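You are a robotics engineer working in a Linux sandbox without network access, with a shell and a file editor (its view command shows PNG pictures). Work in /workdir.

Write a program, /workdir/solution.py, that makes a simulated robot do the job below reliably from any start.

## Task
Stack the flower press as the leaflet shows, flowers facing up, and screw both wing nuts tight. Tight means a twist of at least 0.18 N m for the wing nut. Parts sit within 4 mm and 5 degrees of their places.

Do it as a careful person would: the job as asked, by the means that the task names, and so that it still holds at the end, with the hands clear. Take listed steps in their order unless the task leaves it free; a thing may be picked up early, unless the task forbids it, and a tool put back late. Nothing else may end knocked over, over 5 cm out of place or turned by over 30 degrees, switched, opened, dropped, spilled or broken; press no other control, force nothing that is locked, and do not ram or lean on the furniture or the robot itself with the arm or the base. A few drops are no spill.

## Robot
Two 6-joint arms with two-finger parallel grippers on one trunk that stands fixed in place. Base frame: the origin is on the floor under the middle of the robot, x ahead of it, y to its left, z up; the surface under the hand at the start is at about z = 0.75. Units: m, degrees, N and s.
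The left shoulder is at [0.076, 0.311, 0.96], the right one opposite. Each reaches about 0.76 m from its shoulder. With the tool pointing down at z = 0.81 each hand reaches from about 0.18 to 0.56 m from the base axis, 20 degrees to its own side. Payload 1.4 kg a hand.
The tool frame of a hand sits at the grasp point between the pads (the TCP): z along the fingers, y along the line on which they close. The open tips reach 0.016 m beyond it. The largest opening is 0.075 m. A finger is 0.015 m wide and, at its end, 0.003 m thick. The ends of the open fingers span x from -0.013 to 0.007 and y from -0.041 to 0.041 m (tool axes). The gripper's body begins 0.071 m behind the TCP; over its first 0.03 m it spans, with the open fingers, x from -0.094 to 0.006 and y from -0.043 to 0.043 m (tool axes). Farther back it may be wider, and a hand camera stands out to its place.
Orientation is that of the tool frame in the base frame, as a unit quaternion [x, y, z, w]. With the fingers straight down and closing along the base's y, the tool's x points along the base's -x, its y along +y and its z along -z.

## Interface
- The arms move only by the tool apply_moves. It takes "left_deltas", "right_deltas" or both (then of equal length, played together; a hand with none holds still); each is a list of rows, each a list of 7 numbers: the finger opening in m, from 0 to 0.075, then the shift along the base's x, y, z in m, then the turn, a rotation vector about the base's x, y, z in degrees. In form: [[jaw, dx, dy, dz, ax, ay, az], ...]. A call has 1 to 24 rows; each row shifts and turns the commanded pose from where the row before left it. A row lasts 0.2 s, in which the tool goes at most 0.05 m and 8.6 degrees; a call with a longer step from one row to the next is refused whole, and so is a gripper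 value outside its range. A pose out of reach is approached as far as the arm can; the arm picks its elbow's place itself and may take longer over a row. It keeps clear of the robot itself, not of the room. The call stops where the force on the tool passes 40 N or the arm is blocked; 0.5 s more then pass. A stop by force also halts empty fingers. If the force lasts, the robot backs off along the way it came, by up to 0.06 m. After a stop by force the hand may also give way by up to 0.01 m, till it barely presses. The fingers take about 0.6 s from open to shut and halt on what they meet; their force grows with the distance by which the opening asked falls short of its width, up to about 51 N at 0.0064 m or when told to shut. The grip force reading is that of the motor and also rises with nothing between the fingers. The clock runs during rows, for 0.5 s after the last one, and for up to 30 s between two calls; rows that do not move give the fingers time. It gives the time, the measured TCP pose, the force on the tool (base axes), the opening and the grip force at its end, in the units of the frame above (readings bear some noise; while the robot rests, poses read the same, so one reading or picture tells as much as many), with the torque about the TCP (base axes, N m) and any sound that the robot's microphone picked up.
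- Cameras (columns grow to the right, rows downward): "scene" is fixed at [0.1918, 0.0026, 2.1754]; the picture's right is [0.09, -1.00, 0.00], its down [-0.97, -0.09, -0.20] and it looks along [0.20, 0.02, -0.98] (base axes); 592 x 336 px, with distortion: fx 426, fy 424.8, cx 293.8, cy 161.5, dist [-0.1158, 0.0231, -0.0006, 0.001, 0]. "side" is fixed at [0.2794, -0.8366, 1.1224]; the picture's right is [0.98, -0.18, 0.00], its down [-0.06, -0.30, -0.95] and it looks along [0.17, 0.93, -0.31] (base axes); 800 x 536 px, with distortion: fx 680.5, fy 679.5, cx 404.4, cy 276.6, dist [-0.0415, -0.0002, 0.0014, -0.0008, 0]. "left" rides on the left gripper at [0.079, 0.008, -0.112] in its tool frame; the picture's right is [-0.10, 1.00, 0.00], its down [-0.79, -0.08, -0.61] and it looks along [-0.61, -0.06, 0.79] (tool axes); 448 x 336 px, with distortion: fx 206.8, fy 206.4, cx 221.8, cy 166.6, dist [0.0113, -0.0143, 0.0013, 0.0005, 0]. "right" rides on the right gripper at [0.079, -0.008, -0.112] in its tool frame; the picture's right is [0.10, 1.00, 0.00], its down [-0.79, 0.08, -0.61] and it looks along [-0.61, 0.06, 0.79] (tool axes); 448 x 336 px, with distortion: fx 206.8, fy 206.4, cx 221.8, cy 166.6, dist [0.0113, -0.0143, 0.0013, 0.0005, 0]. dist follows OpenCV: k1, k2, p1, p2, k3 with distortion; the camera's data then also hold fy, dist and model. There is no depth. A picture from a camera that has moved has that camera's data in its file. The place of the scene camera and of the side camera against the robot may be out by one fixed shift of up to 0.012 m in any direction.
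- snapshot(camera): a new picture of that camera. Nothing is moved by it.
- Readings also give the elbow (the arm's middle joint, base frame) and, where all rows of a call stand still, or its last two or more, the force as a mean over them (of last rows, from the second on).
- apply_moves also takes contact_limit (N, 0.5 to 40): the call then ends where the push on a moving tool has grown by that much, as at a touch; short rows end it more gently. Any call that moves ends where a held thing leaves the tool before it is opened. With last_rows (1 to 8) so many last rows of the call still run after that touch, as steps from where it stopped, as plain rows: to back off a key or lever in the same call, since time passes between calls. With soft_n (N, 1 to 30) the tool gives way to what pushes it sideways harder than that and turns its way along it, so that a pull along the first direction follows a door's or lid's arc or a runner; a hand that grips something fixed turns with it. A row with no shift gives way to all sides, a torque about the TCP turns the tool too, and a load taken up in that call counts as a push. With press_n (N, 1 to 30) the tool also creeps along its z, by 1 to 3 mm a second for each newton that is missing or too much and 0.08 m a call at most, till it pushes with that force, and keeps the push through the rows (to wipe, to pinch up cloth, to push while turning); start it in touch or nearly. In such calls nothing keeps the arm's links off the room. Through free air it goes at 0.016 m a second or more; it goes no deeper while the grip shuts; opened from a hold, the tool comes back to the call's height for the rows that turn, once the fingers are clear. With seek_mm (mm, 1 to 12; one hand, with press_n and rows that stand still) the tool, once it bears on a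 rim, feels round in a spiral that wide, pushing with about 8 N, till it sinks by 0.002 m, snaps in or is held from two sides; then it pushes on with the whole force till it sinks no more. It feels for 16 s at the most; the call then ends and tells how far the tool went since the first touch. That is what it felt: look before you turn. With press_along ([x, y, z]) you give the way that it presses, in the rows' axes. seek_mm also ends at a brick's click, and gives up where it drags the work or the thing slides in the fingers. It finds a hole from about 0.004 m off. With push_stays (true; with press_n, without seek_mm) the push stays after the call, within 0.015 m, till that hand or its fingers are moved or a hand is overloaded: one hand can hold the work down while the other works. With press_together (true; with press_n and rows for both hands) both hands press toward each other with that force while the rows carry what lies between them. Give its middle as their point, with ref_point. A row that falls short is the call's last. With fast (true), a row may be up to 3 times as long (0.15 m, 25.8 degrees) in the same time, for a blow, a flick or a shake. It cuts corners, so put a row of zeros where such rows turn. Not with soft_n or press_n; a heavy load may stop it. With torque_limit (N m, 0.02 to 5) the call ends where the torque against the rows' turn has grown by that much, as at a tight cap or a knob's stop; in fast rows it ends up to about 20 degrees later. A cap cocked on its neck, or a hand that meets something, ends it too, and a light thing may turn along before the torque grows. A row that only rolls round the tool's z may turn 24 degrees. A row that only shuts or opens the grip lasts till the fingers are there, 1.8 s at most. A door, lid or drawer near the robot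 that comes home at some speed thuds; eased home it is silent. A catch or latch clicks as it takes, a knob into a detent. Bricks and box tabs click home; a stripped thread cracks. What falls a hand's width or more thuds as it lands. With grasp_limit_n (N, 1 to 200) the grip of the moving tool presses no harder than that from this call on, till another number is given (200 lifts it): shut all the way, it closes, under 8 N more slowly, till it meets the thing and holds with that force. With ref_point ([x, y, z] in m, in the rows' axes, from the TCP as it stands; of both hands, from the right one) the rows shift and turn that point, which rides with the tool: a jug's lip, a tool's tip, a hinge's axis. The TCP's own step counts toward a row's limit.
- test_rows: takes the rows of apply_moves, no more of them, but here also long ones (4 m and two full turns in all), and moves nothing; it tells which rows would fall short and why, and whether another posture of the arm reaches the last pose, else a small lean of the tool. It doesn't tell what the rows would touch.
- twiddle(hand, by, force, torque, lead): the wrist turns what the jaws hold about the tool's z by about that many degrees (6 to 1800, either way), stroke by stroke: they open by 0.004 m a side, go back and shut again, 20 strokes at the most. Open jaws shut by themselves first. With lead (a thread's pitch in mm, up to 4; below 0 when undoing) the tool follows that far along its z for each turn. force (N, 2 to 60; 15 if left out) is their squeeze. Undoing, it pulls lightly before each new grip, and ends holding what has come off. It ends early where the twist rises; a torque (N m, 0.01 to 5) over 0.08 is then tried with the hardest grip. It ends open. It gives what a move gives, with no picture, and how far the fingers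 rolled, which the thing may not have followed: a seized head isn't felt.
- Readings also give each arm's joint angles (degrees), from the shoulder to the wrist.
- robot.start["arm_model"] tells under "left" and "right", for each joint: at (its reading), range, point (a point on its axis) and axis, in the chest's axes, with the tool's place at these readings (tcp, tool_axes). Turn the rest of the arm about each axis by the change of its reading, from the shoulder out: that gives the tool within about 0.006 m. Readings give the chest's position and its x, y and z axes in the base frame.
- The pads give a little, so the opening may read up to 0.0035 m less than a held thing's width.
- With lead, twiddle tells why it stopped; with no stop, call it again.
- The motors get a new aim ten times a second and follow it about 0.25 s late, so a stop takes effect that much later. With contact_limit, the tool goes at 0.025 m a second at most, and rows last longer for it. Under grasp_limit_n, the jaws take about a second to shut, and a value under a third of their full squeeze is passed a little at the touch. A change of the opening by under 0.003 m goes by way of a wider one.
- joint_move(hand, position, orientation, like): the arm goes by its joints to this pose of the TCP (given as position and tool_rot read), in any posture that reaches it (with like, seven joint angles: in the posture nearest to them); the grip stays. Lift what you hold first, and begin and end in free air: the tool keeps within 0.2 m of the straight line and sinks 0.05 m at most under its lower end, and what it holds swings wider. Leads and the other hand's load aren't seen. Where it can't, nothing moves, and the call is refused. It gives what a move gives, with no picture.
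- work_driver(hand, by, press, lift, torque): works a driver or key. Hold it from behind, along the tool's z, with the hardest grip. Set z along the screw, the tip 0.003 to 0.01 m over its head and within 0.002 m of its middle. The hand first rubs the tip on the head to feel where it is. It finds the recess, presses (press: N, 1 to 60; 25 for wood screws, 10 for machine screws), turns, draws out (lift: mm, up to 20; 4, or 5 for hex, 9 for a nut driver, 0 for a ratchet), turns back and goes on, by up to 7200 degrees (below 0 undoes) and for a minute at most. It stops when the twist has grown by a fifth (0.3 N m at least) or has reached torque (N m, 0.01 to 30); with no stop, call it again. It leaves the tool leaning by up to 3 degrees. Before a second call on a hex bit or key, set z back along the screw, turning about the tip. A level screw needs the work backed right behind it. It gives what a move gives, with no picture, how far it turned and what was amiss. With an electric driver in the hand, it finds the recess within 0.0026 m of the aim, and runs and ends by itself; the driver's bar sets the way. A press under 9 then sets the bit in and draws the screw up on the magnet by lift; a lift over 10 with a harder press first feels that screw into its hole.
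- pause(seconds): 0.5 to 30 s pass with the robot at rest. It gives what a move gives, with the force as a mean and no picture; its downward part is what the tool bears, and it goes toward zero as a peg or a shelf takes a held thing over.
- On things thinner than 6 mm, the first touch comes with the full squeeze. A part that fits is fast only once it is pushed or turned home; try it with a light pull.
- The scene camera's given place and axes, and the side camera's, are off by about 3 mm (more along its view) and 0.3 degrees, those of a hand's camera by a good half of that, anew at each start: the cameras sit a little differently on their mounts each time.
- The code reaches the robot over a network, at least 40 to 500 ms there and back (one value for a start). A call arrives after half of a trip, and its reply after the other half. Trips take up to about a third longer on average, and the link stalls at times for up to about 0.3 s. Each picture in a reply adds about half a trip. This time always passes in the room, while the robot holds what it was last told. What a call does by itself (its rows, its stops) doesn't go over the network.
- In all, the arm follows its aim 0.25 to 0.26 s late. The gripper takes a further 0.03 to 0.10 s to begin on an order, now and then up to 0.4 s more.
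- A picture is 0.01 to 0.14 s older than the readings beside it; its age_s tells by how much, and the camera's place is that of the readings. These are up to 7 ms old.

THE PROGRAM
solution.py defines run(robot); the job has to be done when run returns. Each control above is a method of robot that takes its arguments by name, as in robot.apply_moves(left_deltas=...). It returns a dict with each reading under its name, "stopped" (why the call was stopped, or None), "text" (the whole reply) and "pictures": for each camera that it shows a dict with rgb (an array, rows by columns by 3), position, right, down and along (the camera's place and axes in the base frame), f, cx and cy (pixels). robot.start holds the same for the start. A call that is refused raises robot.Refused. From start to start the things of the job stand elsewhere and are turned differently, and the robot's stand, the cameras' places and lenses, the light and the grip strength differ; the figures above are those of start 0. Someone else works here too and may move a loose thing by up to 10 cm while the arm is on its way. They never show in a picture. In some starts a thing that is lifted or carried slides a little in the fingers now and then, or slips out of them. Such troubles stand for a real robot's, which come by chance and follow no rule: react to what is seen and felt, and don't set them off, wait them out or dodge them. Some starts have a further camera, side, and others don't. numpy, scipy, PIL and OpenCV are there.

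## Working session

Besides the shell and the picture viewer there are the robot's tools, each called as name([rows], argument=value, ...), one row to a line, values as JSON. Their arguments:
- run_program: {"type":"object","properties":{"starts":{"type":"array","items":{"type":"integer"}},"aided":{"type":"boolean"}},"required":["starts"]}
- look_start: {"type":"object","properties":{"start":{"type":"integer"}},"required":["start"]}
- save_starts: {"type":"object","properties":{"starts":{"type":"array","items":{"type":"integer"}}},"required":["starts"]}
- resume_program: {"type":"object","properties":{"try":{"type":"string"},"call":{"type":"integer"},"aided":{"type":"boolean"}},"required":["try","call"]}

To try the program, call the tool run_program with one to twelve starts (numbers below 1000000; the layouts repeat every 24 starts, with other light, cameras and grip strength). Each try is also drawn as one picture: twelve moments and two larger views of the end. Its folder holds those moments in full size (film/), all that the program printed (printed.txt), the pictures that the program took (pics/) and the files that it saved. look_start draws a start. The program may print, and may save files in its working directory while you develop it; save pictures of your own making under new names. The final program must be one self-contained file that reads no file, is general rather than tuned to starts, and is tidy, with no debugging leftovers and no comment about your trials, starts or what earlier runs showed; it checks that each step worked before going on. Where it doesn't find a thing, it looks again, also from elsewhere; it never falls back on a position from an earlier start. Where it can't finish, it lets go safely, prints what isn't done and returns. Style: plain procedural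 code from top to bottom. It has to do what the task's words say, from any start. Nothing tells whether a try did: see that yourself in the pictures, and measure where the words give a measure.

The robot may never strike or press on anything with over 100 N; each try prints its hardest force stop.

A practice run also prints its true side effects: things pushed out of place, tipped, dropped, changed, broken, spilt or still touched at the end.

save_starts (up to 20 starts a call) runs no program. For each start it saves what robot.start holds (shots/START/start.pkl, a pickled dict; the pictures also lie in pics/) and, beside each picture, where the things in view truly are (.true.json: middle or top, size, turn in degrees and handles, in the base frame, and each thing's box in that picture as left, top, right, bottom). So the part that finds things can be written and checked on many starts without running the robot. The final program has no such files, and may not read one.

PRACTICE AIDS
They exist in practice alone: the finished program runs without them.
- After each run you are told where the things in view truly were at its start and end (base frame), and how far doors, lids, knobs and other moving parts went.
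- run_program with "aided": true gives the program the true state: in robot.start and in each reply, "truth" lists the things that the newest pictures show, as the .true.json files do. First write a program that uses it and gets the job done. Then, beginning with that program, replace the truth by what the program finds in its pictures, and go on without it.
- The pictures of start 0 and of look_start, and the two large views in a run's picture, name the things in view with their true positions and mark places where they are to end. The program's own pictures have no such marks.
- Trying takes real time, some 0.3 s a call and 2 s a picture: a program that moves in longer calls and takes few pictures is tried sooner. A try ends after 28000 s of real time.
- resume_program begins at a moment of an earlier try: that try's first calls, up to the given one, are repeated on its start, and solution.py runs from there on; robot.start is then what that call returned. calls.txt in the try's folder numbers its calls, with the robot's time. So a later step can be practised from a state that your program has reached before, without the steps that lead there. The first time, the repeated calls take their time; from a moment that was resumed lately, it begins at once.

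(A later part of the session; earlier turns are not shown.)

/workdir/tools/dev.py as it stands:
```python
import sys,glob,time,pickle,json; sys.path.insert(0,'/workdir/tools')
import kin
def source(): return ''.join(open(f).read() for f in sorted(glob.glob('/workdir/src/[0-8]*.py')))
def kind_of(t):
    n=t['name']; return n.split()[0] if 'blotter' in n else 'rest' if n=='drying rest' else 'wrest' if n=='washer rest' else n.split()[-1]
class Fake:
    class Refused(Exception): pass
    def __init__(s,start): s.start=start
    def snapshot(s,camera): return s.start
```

View /workdir/view/a.png

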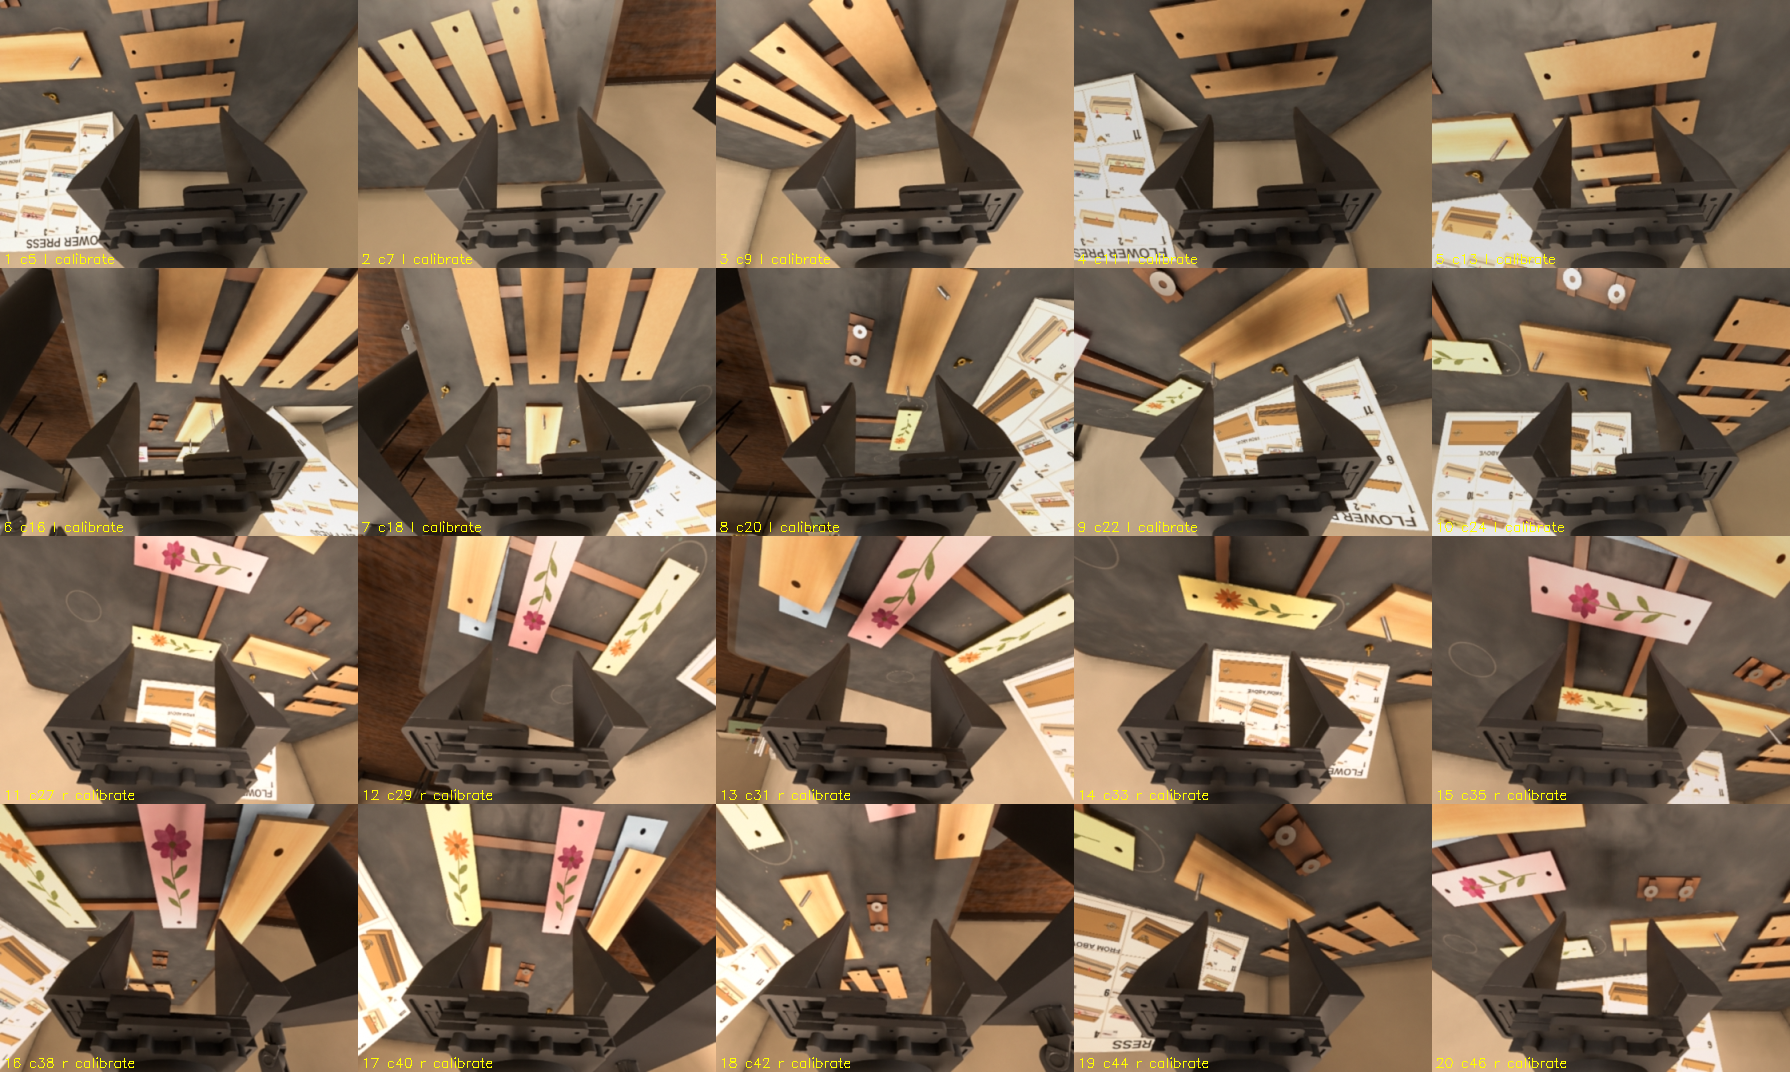

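```bash
cd /workdir; ls; wc -l src/* probes/* tools/*; cat src/10_core.py
```

```text
__pycache__
pics
probes
runs
shots
solution.py
src
start0
tools
view
    320 src/10_core.py
    298 src/20_vision.py
    106 src/30_calib.py
     35 src/95_dev.py
     21 probes/cal.py
      0 tools/__pycache__
      5 tools/build.sh
     17 tools/cal0.py
     29 tools/cal1.py
      9 tools/dev.py
     64 tools/fit0.py
     36 tools/geo.py
     19 tools/kin.py
      1 tools/last.sh
     49 tools/lib0.py
     72 tools/lib1.py
     18 tools/mont.py
     14 tools/pics.py
     46 tools/plan0.py
     21 tools/plot0.py
     17 tools/vis0.py
   1197 total
"""Stack the flower press, put on the washers and tighten the wing nuts.

Lengths are in metres and angles in degrees, unless a name says otherwise. A pose is a
4 x 4 matrix. The pose of a part is that of the middle of its top face, x along its length.
"""
import itertools

import cv2
import numpy as np
from scipy.spatial.transform import Rotation

SIDE = {'left': 1, 'right': -1}
TABLE = 0.75
REST_TOP = TABLE + 0.012
BOLT_X = 0.085
BOLT_HEIGHT = 0.040
HOLE_RADIUS = 0.004
BLOTTERS = ('pink', 'yellow', 'blue')
LEAFLET_ORDER = ('spacer', 'pink', 'spacer', 'yellow', 'spacer', 'blue', 'spacer', 'board')
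SIZE = {'base': (0.22, 0.08, 0.015), 'board': (0.22, 0.058, 0.012), 'spacer': (0.2, 0.056, 0.003),
        **{colour: (0.2, 0.056, 0.002) for colour in BLOTTERS}}

UPPER_ARM, FOREARM, ELBOW_STRAIGHT = 0.264, 0.25224, np.radians(13.76)
WRIST_TO_TCP = np.array([0.044, 0.0, 0.1663])
OPEN = 0.075

state = {}


class Trouble(Exception):
    """A step did not work out."""


# ---------------------------------------------------------------- geometry

def shift(x=0.0, y=0.0, z=0.0):
    pose = np.eye(4)
    pose[:3, 3] = x, y, z
    return pose


def spin(axis, radians):
    pose = np.eye(4)
    i, j = (axis + 1) % 3, (axis + 2) % 3
    pose[i, i] = pose[j, j] = np.cos(radians)
    pose[j, i] = np.sin(radians)
    pose[i, j] = -pose[j, i]
    return pose


def turn(degrees):
    return spin(2, np.radians(degrees))


def twist(motion):
    """The pose for a shift and a rotation vector in radians."""
    pose = shift(*motion[:3])
    pose[:3, :3] = Rotation.from_rotvec(motion[3:]).as_matrix()
    return pose


def untwist(pose):
    return np.r_[pose[:3, 3], Rotation.from_matrix(pose[:3, :3]).as_rotvec()]


def spread(mm, degrees):
    """Standard deviations for a twist."""
    return np.r_[np.ones(3) * mm / 1000, np.radians(np.ones(3) * degrees)]


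def inverse(pose):
    return np.linalg.inv(pose)


def apply(pose, points):
    return np.asarray(points) @ pose[:3, :3].T + pose[:3, 3]


def wrap(degrees, period=360):
    return (degrees + period / 2) % period - period / 2


def yaw_of(pose):
    return np.degrees(np.arctan2(-pose[0, 1], pose[1, 1]))


def level(pose, z):
    return shift(*pose[:2, 3], z) @ turn(yaw_of(pose))


def distance(a, b):
    """The horizontal distance between two poses."""
    return np.linalg.norm(a[:2, 3] - b[:2, 3])


def hang(heading, pitch=0.0, roll=0.0):
    """The tool pointing down, its camera behind; pitch leans the fingers ahead, roll to the left."""
    return turn(heading) @ spin(0, np.radians(roll)) @ spin(1, np.radians(180 - pitch))


def corners(part, margin=0.0):
    length, width, thickness = SIZE[part['kind']]
    x, y = length / 2 + margin, width / 2 + margin
    top = [(x, y), (-x, y), (-x, -y), (x, -y)]
    return apply(part['at'], [(*point, z) for z in (0, -thickness) for point in top])


def depth_inside(part, points):
    """How far points lie inside the footprint of a part; below 0 outside."""
    local = apply(inverse(level(part['at'], 0)), points)[..., :2]
    beyond = np.abs(local) - np.array(SIZE[part['kind']][:2]) / 2
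    return -np.linalg.norm(np.maximum(beyond, 0), axis=-1) - np.minimum(beyond.max(-1), 0)


def face_points(part, fraction=(1.0, 1.0), count=(21, 7)):
    x, y = (np.linspace(-0.5, 0.5, n) * f * s for n, f, s in zip(count, fraction, SIZE[part['kind']]))
    return apply(part['at'], [(i, j, 0) for i in x for j in y])


# ---------------------------------------------------------------- the arms' kinematics

def shoulder(hand):
    return np.array([0.06, 0.3 * SIDE[hand], 0.96])


def forward(hand, joints):
    azimuth, lift, elbow, wrist, sway, roll = joints
    return (shift(*shoulder(hand)) @ spin(2, azimuth) @ shift(x=0.02) @ spin(1, lift) @ shift(z=UPPER_ARM)
            @ spin(1, elbow - ELBOW_STRAIGHT) @ shift(z=FOREARM) @ spin(1, wrist + ELBOW_STRAIGHT)
            @ shift(z=0.074) @ spin(0, -sway) @ spin(2, -roll) @ shift(*WRIST_TO_TCP))


def backward(hand, pose):
    """Joint angles in radians; out of reach the elbow comes out straight."""
    centre = apply(pose, -WRIST_TO_TCP) - shoulder(hand)
    azimuth = np.arctan2(centre[1], centre[0])
    local = spin(2, -azimuth) @ pose
    slope, sway = np.arctan2(local[0, 2], local[2, 2]) % (2 * np.pi), np.arcsin(local[1, 2])
    out = np.hypot(*centre[:2]) - 0.02 - 0.074 * np.sin(slope)
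    up = centre[2] - 0.074 * np.cos(slope)
    cosine = (out ** 2 + up ** 2 - UPPER_ARM ** 2 - FOREARM ** 2) / (2 * UPPER_ARM * FOREARM)
    bend = np.arccos(np.clip(cosine, -1, 1))
    lift = np.arctan2(out, up) - np.arctan2(FOREARM * np.sin(bend), UPPER_ARM + FOREARM * np.cos(bend))
    rest = spin(0, sway) @ spin(1, -slope) @ local
    elbow = bend + ELBOW_STRAIGHT
    return np.array([azimuth, lift, elbow, slope - lift - elbow, sway, -np.arctan2(rest[1, 0], rest[0, 0])])


# An arm's errors: joint offsets, sag of four joints, a shift of the tool, a twist of the camera
# on its mount, and the pixels by which bright faces bloom in its pictures.
ERROR_SPREAD = np.r_[np.radians([1.5, 1.5, 2, 4, 3, 3, 1, 1, 1, 1]), [0.005] * 3, spread(2.5, 0.25), 0.4]
MIDDLE_JOINTS = np.radians([0, 10, 100, 70, 0, 0])


def joint_errors(joints, errors):
    lift, elbow, wrist, sway, roll = joints[1:]
    hand_lever = np.sin(lift + elbow + wrist)
    fore_lever = np.sin(lift + elbow - ELBOW_STRAIGHT) - 1 + 0.4 * hand_lever
    levers = [np.sin(lift) + 0.6 * fore_lever, fore_lever, hand_lever, np.sin(sway)]
    return errors[:6] + np.r_[0, errors[6:10] * levers, 0]


def arm_shift(hand, errors):
    bent = MIDDLE_JOINTS + joint_errors(MIDDLE_JOINTS, errors)
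    return shift(*(forward(hand, MIDDLE_JOINTS) - forward(hand, bent))[:3, 3] + errors[10:13])


def true_pose(hand, reading, errors=None):
    errors = state['errors'][hand] if errors is None else errors
    joints = backward(hand, reading)
    bent = forward(hand, joints + joint_errors(joints, errors))
    return arm_shift(hand, errors) @ bent @ inverse(forward(hand, joints)) @ reading


def joints_for(hand, pose):
    """What the joints read when the tool truly is at this pose."""
    errors = state['errors'][hand]
    joints = backward(hand, inverse(state['shift'][hand]) @ pose)
    return joints - joint_errors(joints - joint_errors(joints, errors), errors)


def in_reach(hand, pose, bend=24):
    joints = np.degrees(joints_for(hand, pose))
    return bool(np.all(joints > [-100, -60, 13.76 + bend, -83, -80, -112])
                and np.all(joints < [100, 110, 168, 83, 80, 112]))


def azimuth_of(hand, pose):
    x, y = pose[:2, 3] - shoulder(hand)[:2]
    return np.degrees(np.arctan2(y, x))


def radius_of(hand, pose):
    return np.linalg.norm(pose[:2, 3] - shoulder(hand)[:2])


# ---------------------------------------------------------------- moving

def reading_of(hand):
    pose = shift(*state['reply'][hand + '_position'])
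    pose[:3, :3] = Rotation.from_quat(state['reply'][hand + '_tool_rot']).as_matrix()
    return pose


def tool_at(hand):
    return true_pose(hand, reading_of(hand))


def aim_of(hand):
    return true_pose(hand, state['command'][hand])


def width_of(hand):
    return state['reply'][hand + '_width']


def follow(hand, poses, **options):
    """Play true tool poses, one a row. Returns why the robot stopped early, or None."""
    commands = [state['command'][hand]] + [forward(hand, joints_for(hand, pose)) for pose in poses]
    rows = []
    for old, new in zip(commands, commands[1:]):
        step = np.r_[new[:3, 3] - old[:3, 3], np.degrees(untwist(new @ inverse(old))[3:])]
        count = int(max(np.linalg.norm(step[:3]) / 0.048, np.linalg.norm(step[3:]) / 8.4)) + 1
        rows += [[state['jaw'][hand], *(step / count).tolist()]] * count
    state['command'][hand] = commands[-1]
    for first in range(0, len(rows), 24):
        state['reply'] = state['robot'].apply_moves(**{hand + '_deltas': rows[first:first + 24]}, **options)
        if state['reply']['stopped']:
            state['command'][hand] = reading_of(hand)
            break
    return state['reply']['stopped']


def to_polar(hand, pose):
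    centre = apply(pose, -WRIST_TO_TCP) - shoulder(hand)
    azimuth, heading = np.degrees(np.arctan2(centre[1], centre[0])), yaw_of(pose)
    local = turn(-heading) @ pose
    pitch, roll = np.arctan2(local[0, 2], -local[0, 0]), np.arcsin(local[2, 1])
    return np.array([azimuth, np.hypot(*centre[:2]), pose[2, 3], wrap(heading - azimuth), *np.degrees([pitch, roll])])


def from_polar(hand, polar):
    azimuth, radius, z, heading, pitch, roll = polar
    pose = hang(azimuth + heading, pitch, roll)
    pose[:3, 3] = shoulder(hand) + turn(azimuth)[:3, 0] * radius + pose[:3, :3] @ WRIST_TO_TCP
    pose[2, 3] = z
    return pose


def eased(count):
    t = np.arange(1, count + 1) / count
    return t ** 3 * (10 - 15 * t + 6 * t * t)


def path(hand, start, goal, speed=0.2, least=3):
    """A smooth way that swings the wrist round the shoulder, so that it stays in reach."""
    a, b = to_polar(hand, start), to_polar(hand, goal)
    swing = np.linalg.norm((b - a)[3:] + [b[0] - a[0], 0, 0])
    seconds = max(np.linalg.norm((goal - start)[:3, 3]) / speed, swing / (200 * speed)) * 1.9
    return [from_polar(hand, a + (b - a) * t) for t in eased(max(least, int(np.ceil(seconds / 0.2))))]


def move(hand, *goals, speed=0.2, jaw=None, settle=0):
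    if jaw is not None:
        state['jaw'][hand] = jaw
    poses = [aim_of(hand)]
    for goal in goals:
        poses += path(hand, poses[-1], goal, speed)
    stopped = follow(hand, poses[1:] + poses[-1:] * settle)
    if stopped:
        raise Trouble(f'the {hand} arm was stopped: {stopped}')


def raised(pose, z):
    return shift(z=max(0.0, z - pose[2, 3])) @ pose


def travel(hand, goal, height=0.86, speed=0.2, jaw=None, settle=2):
    """Go up, across and down."""
    start = aim_of(hand)
    stops = [raised(pose, height) for pose in (start, goal) if pose[2, 3] < height - 0.005]
    move(hand, *stops, goal, speed=speed, jaw=jaw, settle=settle)


def nudge(pose, goal, actual, gain=1.0):
    """Correct a pose by the way from actual to goal."""
    moved = twist(np.r_[0, 0, 0, gain * untwist(goal @ inverse(actual))[3:]]) @ pose
    moved[:3, 3] = pose[:3, 3] + gain * (goal - actual)[:3, 3]
    return moved


def trim(hand, goal, tolerance=0.001):
    """Work off what the soft joints leave of a move."""
    for _ in range(4):
        error = untwist(inverse(goal) @ tool_at(hand))
        if np.linalg.norm(error[:3]) < tolerance and np.linalg.norm(error[3:]) < np.radians(0.6):
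            break
        move(hand, nudge(aim_of(hand), goal, tool_at(hand), 0.8))


def set_jaw(hand, opening, **options):
    state['jaw'][hand] = opening
    follow(hand, [aim_of(hand)], **options)
    return width_of(hand)


def park(hand):
    goal = from_polar(hand, (50 * SIDE[hand], 0.24, 0.99, -20 * SIDE[hand], 0, 0))
    if np.linalg.norm((goal - aim_of(hand))[:3, 3]) > 0.03:
        travel(hand, goal, jaw=OPEN, settle=0)


def begin(robot):
    state.update(robot=robot, reply=robot.start, scene_twist=np.zeros(6), stack=[],
                 errors={hand: np.zeros(len(ERROR_SPREAD)) for hand in SIDE},
                 shift={hand: np.eye(4) for hand in SIDE}, jaw={hand: OPEN for hand in SIDE})
    state['command'] = {hand: reading_of(hand) for hand in SIDE}
    state['mount'] = {hand: inverse(reading_of(hand)) @ given_pose(robot.start['pictures'][hand]) for hand in SIDE}

wc: tools/__pycache__: Is a directory
```

```bash
cd /workdir; cat src/20_vision.py
```

```text
# ---------------------------------------------------------------- pictures

def given_pose(picture):
    pose = shift(*picture['position'])
    pose[:3, :3] = Rotation.from_matrix(np.array([picture[axis] for axis in ('right', 'down', 'along')]).T).as_matrix()
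    return pose


def camera_on(hand, tool, errors=None):
    errors = state['errors'][hand] if errors is None else errors
    return tool @ state['mount'][hand] @ twist(errors[13:19])


def project(view, points):
    local = apply(inverse(view['at']), points)
    depth = np.maximum(local[..., 2], 1e-3)
    x, y = local[..., 0] / depth, local[..., 1] / depth
    lens = view['lens']
    k1, k2, p1, p2, k3 = lens.get('dist', np.zeros(5))
    r2 = np.minimum(x * x + y * y, 2.5)
    radial = 1 + r2 * (k1 + r2 * (k2 + r2 * k3))
    u = x * radial + 2 * p1 * x * y + p2 * (r2 + 2 * x * x)
    v = y * radial + 2 * p2 * x * y + p1 * (r2 + 2 * y * y)
    return np.stack([lens['f'] * u + lens['cx'], lens.get('fy', lens['f']) * v + lens['cy']], -1)


def sample(image, pixels, border=cv2.BORDER_REPLICATE):
    grid = np.clip(pixels, -999, 9999).astype(np.float32).reshape(len(pixels), -1, 2)
    return cv2.remap(image, grid, None, cv2.INTER_LINEAR, borderMode=border).reshape(pixels.shape[:-1] + image.shape[2:])


def seen(view, pixels):
    return sample(view['clear'], pixels, cv2.BORDER_CONSTANT) > 0.99


def without(view, *bodies, margin=3):
    """The view, less what these convex bodies (arrays of points) hide."""
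    hidden = np.zeros(view['clear'].shape, np.uint8)
    for points in bodies:
        hull = cv2.convexHull(np.clip(project(view, points), -3000, 3000).round().astype(np.int32))
        cv2.fillPoly(hidden, [hull], 1)
        cv2.polylines(hidden, [hull], True, 1, max(1, 2 * margin - 1))
    return {**view, 'clear': view['clear'] * (1 - hidden)}


def gripper_bodies(opening):
    """The fingers and the gripper's body, as points in the tool frame."""
    finger = [(0.004, 0, 0.016), (-0.006, 0, 0.016), (0.004, 0.003, 0.016), (0.004, 0.014, -0.03),
              (0.004, 0.026, -0.064), (0.004, 0, -0.064), (-0.04, 0.003, -0.028), (-0.088, 0.008, -0.06)]
    body = [(x, y, z) for x in (0.004, -0.094) for y in (-0.045, 0.045) for z in (-0.064, -0.13)]
    return [np.array(body)] + [(np.array(finger) + [0, opening / 2, 0]) * [1, side, 1] for side in (1, -1)]


def arm_bodies(hand):
    """The links of an arm, as points in the base frame."""
    tool = tool_at(hand)
    centre = apply(tool, -WRIST_TO_TCP)
    joints = [shoulder(hand), state['reply'][hand + '_elbow'], centre - 0.074 * tool[:3, 2], centre - [0, 0, 0.11]]
    ball = np.array(list(itertools.product((-0.04, 0.04), repeat=3)))
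    return [np.r_[ball + a, ball + b] for a, b in zip(joints, joints[1:])]


def take_view(camera):
    picture = state['robot'].snapshot(camera=camera)['pictures'][camera]
    image = picture['rgb'].astype(np.float32)
    clear = np.zeros(image.shape[:2], np.float32)
    clear[2:-2, 2:-2] = 1
    view = {'camera': camera, 'image': image, 'clear': clear, 'bloom': 0.0,
            'lens': {key: picture[key] for key in ('f', 'fy', 'cx', 'cy', 'dist') if key in picture}}
    if camera not in SIDE:
        view.update(given=given_pose(picture), at=given_pose(picture) @ twist(state['scene_twist']))
        return without(view, *arm_bodies('left'), *arm_bodies('right'), margin=1)
    reading = given_pose(picture) @ inverse(state['mount'][camera])
    tool = true_pose(camera, reading)
    view.update(reading=reading, tool=tool, at=camera_on(camera, tool), bloom=state['errors'][camera][19])
    return without(view, *(apply(tool, body) for body in gripper_bodies(width_of(camera))), margin=5)


def from_above(view, frame, size, step):
    """The picture laid on the xy plane of a frame (rows along x), and where it is valid."""
    x, y = np.meshgrid(*(np.arange(-s / 2, s / 2 + step / 2, step) for s in size), indexing='ij')
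    pixels = project(view, apply(frame, np.stack([x, y, 0 * x], -1)))
    return sample(view['image'], pixels), seen(view, pixels)


# ---------------------------------------------------------------- fitting outlines

def outline(kind, step=0.005, holes=True):
    """Points round a part's top face, their outward normals, and the side (4: a hole) of each."""
    length, width, _ = SIZE[kind]
    rows = []
    for side, (nx, ny) in enumerate([(1, 0), (-1, 0), (0, 1), (0, -1)]):
        half = (width if nx else length) / 2 - 0.004
        for s in np.linspace(-half, half, int(2 * half / step * (1.5 if nx else 1)) + 1):
            rows.append((nx * length / 2 + abs(ny) * s, ny * width / 2 + abs(nx) * s, 0, nx, ny, 0, side))
    if holes and kind != 'base':
        for x, angle in itertools.product((BOLT_X, -BOLT_X), np.arange(12) * np.pi / 6):
            nx, ny = np.cos(angle), np.sin(angle)
            rows.append((x - nx * HOLE_RADIUS, -ny * HOLE_RADIUS, 0, nx, ny, 0, 4))
    rows = np.array(rows)
    return rows[:, :3], rows[:, 3:6], rows[:, 6].astype(int)


def contrast(inside, outside, any_colour):
    """How much an edge stands out; a face counts as brighter than its visible sides and the table."""
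    step = inside - outside
    brighter = step.mean(-1)
    return np.where(any_colour, np.maximum(brighter, 0.8 * np.sqrt((step ** 2).mean(-1))), brighter)


def measure_edges(view, pose, model, reach):
    """Look for each edge point up to reach pixels along its normal.

    Gives the pixels by which the edge lies outside the model (nan where there is none), their
    derivatives by a twist of the part, and which points are in view.
    """
    local, local_normals, sides = model
    points, normals = apply(pose, local), local_normals @ pose[:3, :3].T
    pixels = project(view, points)
    moves = np.stack([project(view, points + 1e-4 * axis) - pixels for axis in pose[:3, :3].T], -1) / 1e-4
    along = np.einsum('nij,nj->ni', moves, np.cross([0, 0, 1], local_normals))
    across = np.stack([along[:, 1], -along[:, 0]], -1) / (np.linalg.norm(along, axis=1, keepdims=True) + 1e-9)
    gradient = np.einsum('ni,nij->nj', across, moves)
    flip = np.sign((gradient * local_normals).sum(1, keepdims=True))
    across, gradient = across * flip, gradient * flip

    offsets = np.arange(-reach - 1.25, reach + 1.3, 0.5)
    image = cv2.GaussianBlur(view['image'], (0, 0), 0.5 + reach / 12)
    profile = sample(image, pixels[:, None] + across[:, None] * offsets[:, None])
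    side_hidden = (((view['at'][:3, 3] - points) * normals).sum(1) < 0) & (sides < 4)
    strength = contrast(profile[:, :-3], profile[:, 3:], side_hidden[:, None])
    middles = offsets[1:-4] + 0.75
    before, here, after = strength[:, :-2], strength[:, 1:-1], strength[:, 2:]
    peaks = (here >= before) & (here > after) & (here > 5)
    merit = np.where(peaks, np.sqrt(np.clip(here, 0, 60)) * np.exp(-0.8 * (middles / reach) ** 2), 0)
    best = np.arange(len(local)), merit.argmax(1)
    found = middles[best[1]] + 0.25 * (before - after)[best] / np.minimum((before - 2 * here + after)[best], -1e-6)
    visible = seen(view, pixels) & seen(view, pixels + 2 * across) & seen(view, pixels - 2 * across)
    visible &= (sides < 4) | ((gradient * local_normals).sum(1) * HOLE_RADIUS > 2)
    usable = visible & (merit[best] > 0) & seen(view, pixels + across * np.clip(found, -reach, reach)[:, None])
    return np.where(usable, found - view['bloom'], np.nan), np.c_[gradient, np.cross(local, gradient)], visible


def weights_for(misses, scale):
    return np.where(np.isnan(misses), 0, 1 / (1 + (np.nan_to_num(misses) / scale) ** 2) ** 2)


def refine(view, part, freedom, reaches=(6, 4, 2.5, 2.5, 2), model=None):
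    """Fit a part's pose to the edges in a view. Its 'fit' is the share of the outline that agrees."""
    model = outline(part['kind']) if model is None else model
    pose = part['at']
    for reach in reaches:
        misses, slopes, visible = measure_edges(view, pose, model, reach)
        step = np.zeros(6)
        for scale in (reach, reach / 2, reach / 3):
            weighted = slopes.T * weights_for(misses - slopes @ step, scale)
            pull = untwist(inverse(part['at']) @ pose) / freedom ** 2
            stiffness = weighted @ slopes + np.diag(freedom ** -2.0)
            step = np.linalg.solve(stiffness, weighted @ np.nan_to_num(misses) - pull)
        pose = pose @ twist(step)
    agree = np.abs(np.nan_to_num(misses - slopes @ step, nan=9)) < 1
    sides = [agree[visible & (model[2] == side)] for side in range(5)]
    left = np.nan_to_num(misses - slopes @ step)
    equations = np.c_[slopes, np.ones(len(left)), left] * np.sqrt(weights_for(misses - slopes @ step, 0.7))[:, None]
    return {**part, 'at': pose, 'fit': agree.sum() / max(visible.sum(), 20), 'equations': equations,
            'doubt': np.sqrt(np.diag(inverse(stiffness))),
            'sides': np.array([s.mean() if len(s) > 3 else np.nan for s in sides])}


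def search(view, parts, pivot, freedom, any_colour=False):
    """The twist about a pivot that lays the outlines of the parts best on the picture."""
    points, normals = [], []
    for part in parts:
        local, local_normals, _ = outline(part['kind'], 0.012, holes=False)
        pose = inverse(pivot) @ part['at']
        points.append(apply(pose, local))
        normals.append(local_normals @ pose[:3, :3].T)
    points, normals = np.concatenate(points), np.concatenate(normals)
    image = cv2.GaussianBlur(view['image'], (0, 0), 1.2)
    dice = np.random.default_rng(0)
    mean, deviation = np.zeros(6), np.diag(freedom)
    for gap in np.linspace(0.007, 0.002, 10):
        tries = mean + dice.standard_normal((400, 6)) @ deviation
        turns = Rotation.from_rotvec(tries[:, 3:]).as_matrix().transpose(0, 2, 1)
        pixels = [project(view, apply(pivot, (points + side * gap * normals) @ turns + tries[:, None, :3]))
                  for side in (-1, 1)]
        inside, outside = (sample(image, p) for p in pixels)
        evidence = np.clip(contrast(inside, outside, any_colour) / 40, -0.5, 1) * (inside.max(-1) > 90)
        scores = np.where(seen(view, pixels[0]) & seen(view, pixels[1]), evidence, 0.4).sum(1)
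        elite = tries[np.argsort(((tries / freedom) ** 2).sum(1) * 0.5 - scores)[:25]]
        mean = elite.mean(0)
        deviation = np.linalg.cholesky(0.85 * np.cov(elite.T) + 0.15 * deviation.T @ deviation).T
    return pivot @ twist(mean) @ inverse(pivot)


# ---------------------------------------------------------------- the whole table

MAP_MIDDLE, MAP_SIZE, MAP_STEP = (0.54, 0.0), (0.72, 1.44), 0.002


def map_pixels(points):
    """Column and row on the map of the table."""
    return ((np.asarray(points)[..., :2] - MAP_MIDDLE + np.array(MAP_SIZE) / 2) / MAP_STEP)[..., ::-1]


def table_map(view, z):
    return from_above(view, shift(*MAP_MIDDLE, z), MAP_SIZE, MAP_STEP)


def rectangles(image, bright):
    """The likeliest places on the map for bright rectangles of the parts' sizes, best first."""
    image = cv2.GaussianBlur(image, (0, 0), 0.7)
    dx, dy = (cv2.Sobel(image, -1, axis, 1 - axis, ksize=1) for axis in (0, 1))
    tensor = np.dstack([(dx * dx).sum(2), 2 * (dx * dy).sum(2), (dy * dy).sum(2)]).reshape(-1, 3)
    solid = cv2.morphologyEx(bright.astype(np.uint8), cv2.MORPH_CLOSE, np.ones((7, 7)))
    middles = np.flatnonzero(cv2.distanceTransform(solid, cv2.DIST_L2, 3) * MAP_STEP > 0.016)[::2]
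    columns, candidates = image.shape[1], []
    for kind in ('base', 'board', 'spacer'):
        points, normals, sides = outline(kind, 0.016, holes=False)
        face = face_points({'kind': kind, 'at': np.eye(4)}, (0.9, 0.65), (5, 3))
        scores, angles = np.zeros(bright.size, np.float32), np.zeros(bright.size)
        for angle in range(0, 180, 2):
            rim, inside = ((apply(turn(angle), p)[:, :2] / MAP_STEP).round().astype(int) @ [columns, 1]
                           for p in (points, face))
            spots = middles[solid.take(middles[:, None] + inside, mode='clip').sum(1) >= len(inside) - 1]
            nx, ny, _ = apply(turn(angle), normals).T
            power = (tensor.take(spots[:, None] + rim, axis=0, mode='clip') * np.c_[nx * nx, nx * ny, ny * ny]).sum(2)
            edge = [np.sqrt(np.clip(power[:, sides == side] / 2500, 0, 1)).mean(1) for side in range(4)]
            score = 0.2 * (edge[0] + edge[1]) + 0.6 * np.sqrt(edge[2] * edge[3])
            better = score > scores[spots]
            scores[spots[better]], angles[spots[better]] = score[better], angle
        scores = scores.reshape(bright.shape)
        for row, column in np.argwhere((scores > 0.55) & (scores == cv2.dilate(scores, np.ones((7, 7))))):
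            x, y = np.array([row, column]) * MAP_STEP + MAP_MIDDLE - np.array(MAP_SIZE) / 2
            pose = shift(x, y, REST_TOP + 0.003) @ turn(angles[row * columns + column])
            candidates.append({'kind': kind, 'at': pose, 'score': scores[row, column]})
    return sorted(candidates, key=lambda candidate: -candidate['score'])


def colour_name(view, part):
    """Which blotter this is, told by its flower; 'spacer' for a plain face."""
    pixels = project(view, face_points(part, (0.72, 0.7), (48, 13)))
    colours = sample(view['image'], pixels)[seen(view, pixels)]
    if len(colours) < 300:
        return None
    paper = np.percentile(colours, 75, axis=0)
    shade = np.log((colours + 8) / (paper + 8))
    tint = shade - shade.mean(1, keepdims=True)
    petals = (np.linalg.norm(tint, axis=1) > 0.12) & (tint[:, 1] < 0.4 * np.abs(tint).max(1)) & (shade.mean(1) < -0.12)
    if petals.mean() < 0.04:
        return 'spacer'
    red, green, blue = colours[petals].mean(0)
    hue = np.degrees(np.arctan2(np.sqrt(3) * (green - blue), 2 * red - green - blue))
    return 'yellow' if hue > 8 else 'pink' if hue > -45 else 'blue'


def overlap(part, other, margin=0.0):
    return (depth_inside(other, face_points(part)) > -margin).mean()


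def light_and_dark(image, valid):
    """Masks of what is bright enough to be a part, and of what is as dark as the table."""
    light = image.max(2)
    rows, columns = (slice(*sorted(map_pixels([(0.34, -0.45), (0.68, 0.45)])[:, i].astype(int))) for i in (1, 0))
    usual = np.percentile(light[rows, columns][valid[rows, columns]], 40)
    ground = cv2.morphologyEx(cv2.blur(light, (7, 7)), cv2.MORPH_OPEN, np.ones((91, 91)))
    dark = light < 1.25 * np.clip(ground, 0.85 * usual, 1.2 * usual) + 8
    pale = cv2.morphologyEx((~dark | ~valid).astype(np.uint8), cv2.MORPH_CLOSE, np.ones((5, 5)))
    leaflet_and_walls = cv2.morphologyEx(pale, cv2.MORPH_OPEN, np.ones((81, 81))) > 0
    return ~dark & valid & ~leaflet_and_walls, dark & valid


def find_parts(view):
    """The base, the board and the plates that a view of the whole table shows."""
    image, valid = table_map(view, REST_TOP + 0.003)
    bright, dark = light_and_dark(image, valid)
    candidates = rectangles(image, bright)
    for part in candidates:
        local, normals, _ = outline(part['kind'], 0.01, holes=False)
        part['apart'] = sample(dark.astype(np.float32), map_pixels(apply(part['at'], local + 0.012 * normals))).mean()
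    found = []
    for kind, least_score, least_apart in (('base', 0.72, 0.6), ('spacer', 0.9, 0.7), ('board', 0.62, 0.35),
                                           ('spacer', 0.75, 0.55)):
        for part in candidates:
            if part['kind'] != kind or part['score'] < least_score or part['apart'] < least_apart:
                continue
            if all(overlap(part, other) < (0.5 if other['kind'] == 'base' else 0.75) for other in found):
                found.append(refine(view, part, spread([5, 5, 0.1], [0.1, 0.1, 3]), (2, 1.5, 1.5)))
                if kind != 'spacer':
                    break
    bare = without(view, *(corners(part) for part in found if part['kind'] == 'board'), margin=2)
    found = [{**part, 'kind': colour_name(bare, part)} if part['kind'] == 'spacer' else part for part in found]
    for part in found:
        part['covered'] = any(other['kind'] == 'board' and other is not part and overlap(other, part, 0.004) > 0
                              for other in found if part['kind'])
    return [part for part in found if part['kind']]
```

```bash
cd /workdir; cat src/30_calib.py src/95_dev.py tools/build.sh probes/cal.py
```

```text
# ---------------------------------------------------------------- calibration

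def viewpoint(hand, point, heading, pitch, stand_off):
    """A tool pose from which the camera has a point in the free part of its picture, or as nearly as it reaches."""
    azimuth = azimuth_of(hand, shift(*point))
    tool = hang(azimuth + heading, pitch)
    tool[:3, 3] = point - apply(tool @ state['mount'][hand], np.array([0, -0.38, 0.92]) * stand_off)
    tool = raised(tool, TABLE + 0.08)
    polar = to_polar(hand, tool)
    polar[3] = np.clip(polar[3], -100, 100)
    while polar[1] > 0.25 and not in_reach(hand, from_polar(hand, polar), 34):
        polar[1] -= 0.01
    return from_polar(hand, polar)


def adjoint(pose):
    rotation = pose[:3, :3]
    return np.block([[rotation, np.cross(pose[:3, 3], rotation, axisb=0, axisc=0)], [np.zeros((3, 3)), rotation]])


def adjust(sightings, parts, guess):
    """Fit the errors of both arms and the scene camera, and the parts' places, to all sightings."""
    count = len(ERROR_SPREAD)
    spreads = np.concatenate([ERROR_SPREAD, ERROR_SPREAD, spread(9, 0.35), [0.3]]
                             + [spread([20, 20, 0.2], [0.03, 0.03, 5])] * len(parts)
                             + [spread(0.6, 0.1)] * len(sightings))
    own = {'left': np.arange(count), 'right': np.arange(count) + count, 'scene': np.arange(7) + 2 * count}
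    first_part = 2 * count + 7
    x = np.r_[guess, np.zeros(len(spreads) - len(guess))]

    def camera_pose(view, values):
        hand, errors = view['camera'], values[:-6]
        if hand not in SIDE:
            return view['given'] @ twist(errors[:6]) @ twist(values[-6:])
        return camera_on(hand, true_pose(hand, view['reading'], errors), errors) @ twist(values[-6:])

    for rounds in range(3):
        normal, pull = np.diag(spreads ** -2.0), -x / spreads ** 2
        for number, (view, fits) in enumerate(sightings):
            columns = np.r_[own[view['camera']], first_part + 6 * (len(parts) + number) + np.arange(6)]
            camera = camera_pose(view, x[columns])
            if rounds == 0:
                view['slopes'] = np.array([untwist(inverse(camera) @ camera_pose(view, x[columns] + step)) / 1e-5
                                           for step in np.eye(len(columns)) * 1e-5]).T
            for index, fit in fits.items():
                part_columns = first_part + 6 * index + np.arange(6)
                relative = inverse(camera) @ parts[index]['at'] @ twist(x[part_columns])
                slopes, ones, misses = fit['equations'][:, :6], fit['equations'][:, 6], fit['equations'][:, 7]
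                misses = misses - slopes @ untwist(inverse(fit['at']) @ view['at'] @ relative)
                misses -= ones * (x[columns[-7]] - view['bloom'])
                rows = np.zeros((len(misses), len(x)))
                rows[:, columns] = -slopes @ adjoint(inverse(relative)) @ view['slopes']
                rows[:, part_columns], rows[:, columns[-7]] = slopes, ones
                fresh = rounds == 0 and number == len(sightings) - 1
                weight = 1 if fresh else 1 / (1 + misses @ misses / (ones @ ones))
                normal += weight * rows.T @ rows
                pull += weight * rows.T @ misses
        x += np.linalg.solve(normal, pull)
    for hand in SIDE:
        state['errors'][hand] = x[own[hand]]
        state['shift'][hand] = arm_shift(hand, x[own[hand]])
    state['scene_twist'] = x[own['scene'][:6]]
    return x, [{**part, 'at': part['at'] @ twist(x[first_part + 6 * i:][:6])} for i, part in enumerate(parts)]


def sight_parts(view, parts, covers, freedom):
    """Each part's own fit in a view whose place is unsure."""
    near = [part for part in parts if seen(view, project(view, face_points(part))).mean() > 0.2]
    if not near:
        return {}
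    correction = search(view, near, view['tool'], freedom)
    view = without(view, *(apply(correction, body) for body in covers))
    fits = {i: refine(view, {**part, 'at': correction @ part['at']}, spread(3, 1.2))
            for i, part in enumerate(parts) if any(part is other for other in near)}
    return {i: fit for i, fit in fits.items() if fit['fit'] > 0.75}


def calibrate(scene, parts):
    """The joints read some degrees off: learn by how much, from pictures of the parts that lie flat."""
    flat = [part for part in parts if part['kind'] != 'board' and not part['covered']]
    covers = [corners(part, 0.008) for part in parts if part['kind'] == 'board']
    sightings = [(scene, dict(enumerate(flat)))]
    guess, placed = adjust(sightings, flat, [])
    base = next(part for part in flat if part['kind'] == 'base')['at'][:3, 3]
    for hand in SIDE:
        own = sorted((part['at'] for part in flat if part['kind'] != 'base' and part['at'][1, 3] * SIDE[hand] > 0),
                     key=lambda pose: radius_of(hand, pose))
        own = [pose[:3, 3] for pose in own] or [base]
        near, middle, far = own[0], np.mean(own, axis=0), own[-1]
        good = 0
        for point, heading, pitch, stand_off in [
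                (middle, 0, 10, 0.33), (near, 85, 0, 0.28), (near, 70, 25, 0.2), (far, 0, 30, 0.24), (near, 0, 0, 0.2),
                (near, -75, 20, 0.2), (middle, -85, 0, 0.28), (base, -45, 10, 0.27), (base, 0, 28, 0.22),
                (base, 45, 10, 0.25)]:
            travel(hand, viewpoint(hand, point, heading * SIDE[hand], pitch, stand_off), settle=3)
            view = take_view(hand)
            fits = sight_parts(view, placed, covers, spread(6, 3.5) if good < 2 else spread(4, 1.2))
            if fits:
                sightings.append((view, fits))
                guess, placed = adjust(sightings, flat, guess)
                good += 1
        park(hand)
        if good < 6:
            raise Trouble(f'the {hand} camera sees too little of the parts')


# ---- development hooks
import pickle, sys, time
sys.path.insert(0,'/workdir/tools')
from dev import kind_of
LOG=[]; DEV={'calls':0}
def say(*a): print('[%d %.0fs]'%(DEV['calls'],state['reply']['t']),*a,flush=True)
def mm(x): return (np.asarray(x)*1000).round(1).tolist()
def tw(x): return mm(x[:3])+np.degrees(x[3:]).round(2).tolist()
class Tap:
    def __init__(s,robot): s.r=robot; s.start=robot.start; s.Refused=robot.Refused
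    def snapshot(s,camera):
        o=s.r.snapshot(camera=camera); DEV['calls']+=1; DEV['truth']=o.get('truth')
        LOG.append(dict(cam=camera,pic=o['pictures'][camera],truth=o.get('truth'),call=DEV['calls'],tag=sys._getframe(2).f_code.co_name,
                        r={k:v for k,v in state['reply'].items() if k not in('pictures','text','arm_model')},errors=dict(state['errors']),scene_twist=state['scene_twist']))
        return o
    def __getattr__(s,n):
        def f(**k):
            o=getattr(s.r,n)(**k); DEV['calls']+=1
            for l in o['text'].split('\n'):
                if any(w in l for w in('ound','heard','thud','click','crack')): say('SOUND',l[:150])
            if o['stopped']: say('STOP',o['stopped'])
            return o
        return f
def save_log(): pickle.dump(dict(log=LOG,mount=state['mount']),open('log.pkl','wb'))
def checkpoint(name):
    move('left',aim_of('left'))
    pickle.dump(({k:v for k,v in state.items() if k not in('robot','reply')},DEV['calls']),open('ck_%s.pkl'%name,'wb')); say('checkpoint',name)
def restore(robot,path):
    s,DEV['calls']=pickle.load(open(path,'rb')); state.update(s,robot=Tap(robot),reply=robot.start)
def true_things(kind): return [t for t in DEV['truth'] or [] if kind_of(t)==kind]
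def vs_truth(part):
    T=true_things(part['kind'])
    if not T: return None
    t=min(T,key=lambda t:np.linalg.norm(part['at'][:2,3]-t['centre'][:2])); z=.765 if part['kind']=='base' else t['centre'][2]+t['size'][2]/2
    return mm(part['at'][:3,3]-[*t['centre'][:2],z])+[round(wrap(yaw_of(part['at'])-t['yaw'],180),1)]
#!/bin/bash
# build.sh [probe file]: dev build with hooks; build.sh final: plain
cd /workdir
if [ "$1" = final ]; then cat src/[0-8]*.py > solution.py; else cat src/[0-8]*.py src/95_dev.py $1 > solution.py; fi
python3 -m py_compile solution.py; wc -l solution.py
_sp=sight_parts
def sight_parts(view,parts,covers,freedom):
    f=_sp(view,parts,covers,freedom); DEV.setdefault('n',[]).append(len(f)); return f
def run(robot):
    begin(Tap(robot))
    try:
        for h in SIDE: park(h)
        scene=take_view('scene'); parts=find_parts(scene); say([(p['kind'],int(p['covered'])) for p in parts]); t0=time.process_time()
        calibrate(scene,parts); say(DEV['n'],'cpu %.0f'%(time.process_time()-t0))
        for h in SIDE: e=state['errors'][h]; say(h,np.degrees(e[:10]).round(1).tolist(),mm(e[10:13]),tw(e[13:19]),e[19].round(2),mm(state['shift'][h][:3,3]))
        checkpoint('cal')
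        parts=find_parts(take_view('scene'))
        for h in SIDE:
            own=sorted([p for p in parts if p['kind']!='board' and not p['covered'] and (p['kind']=='base' or p['at'][1,3]*SIDE[h]>0)],key=lambda p:radius_of(h,p['at']))
            for p in own[:2]:
                for e,pitch in((0,0),(180,20)):
                    g=p['at']@turn(e)@shift(-.075,0,.07)@hang(0,pitch)
                    if not in_reach(h,g): continue
                    travel(h,g); v=take_view(h); f=refine(v,p,spread(5,3)); say(h,p['kind'],'fit %.2f'%f['fit'],tw(untwist(inverse(p['at'])@f['at'])),vs_truth(f))
            park(h)
    finally: save_log()
```

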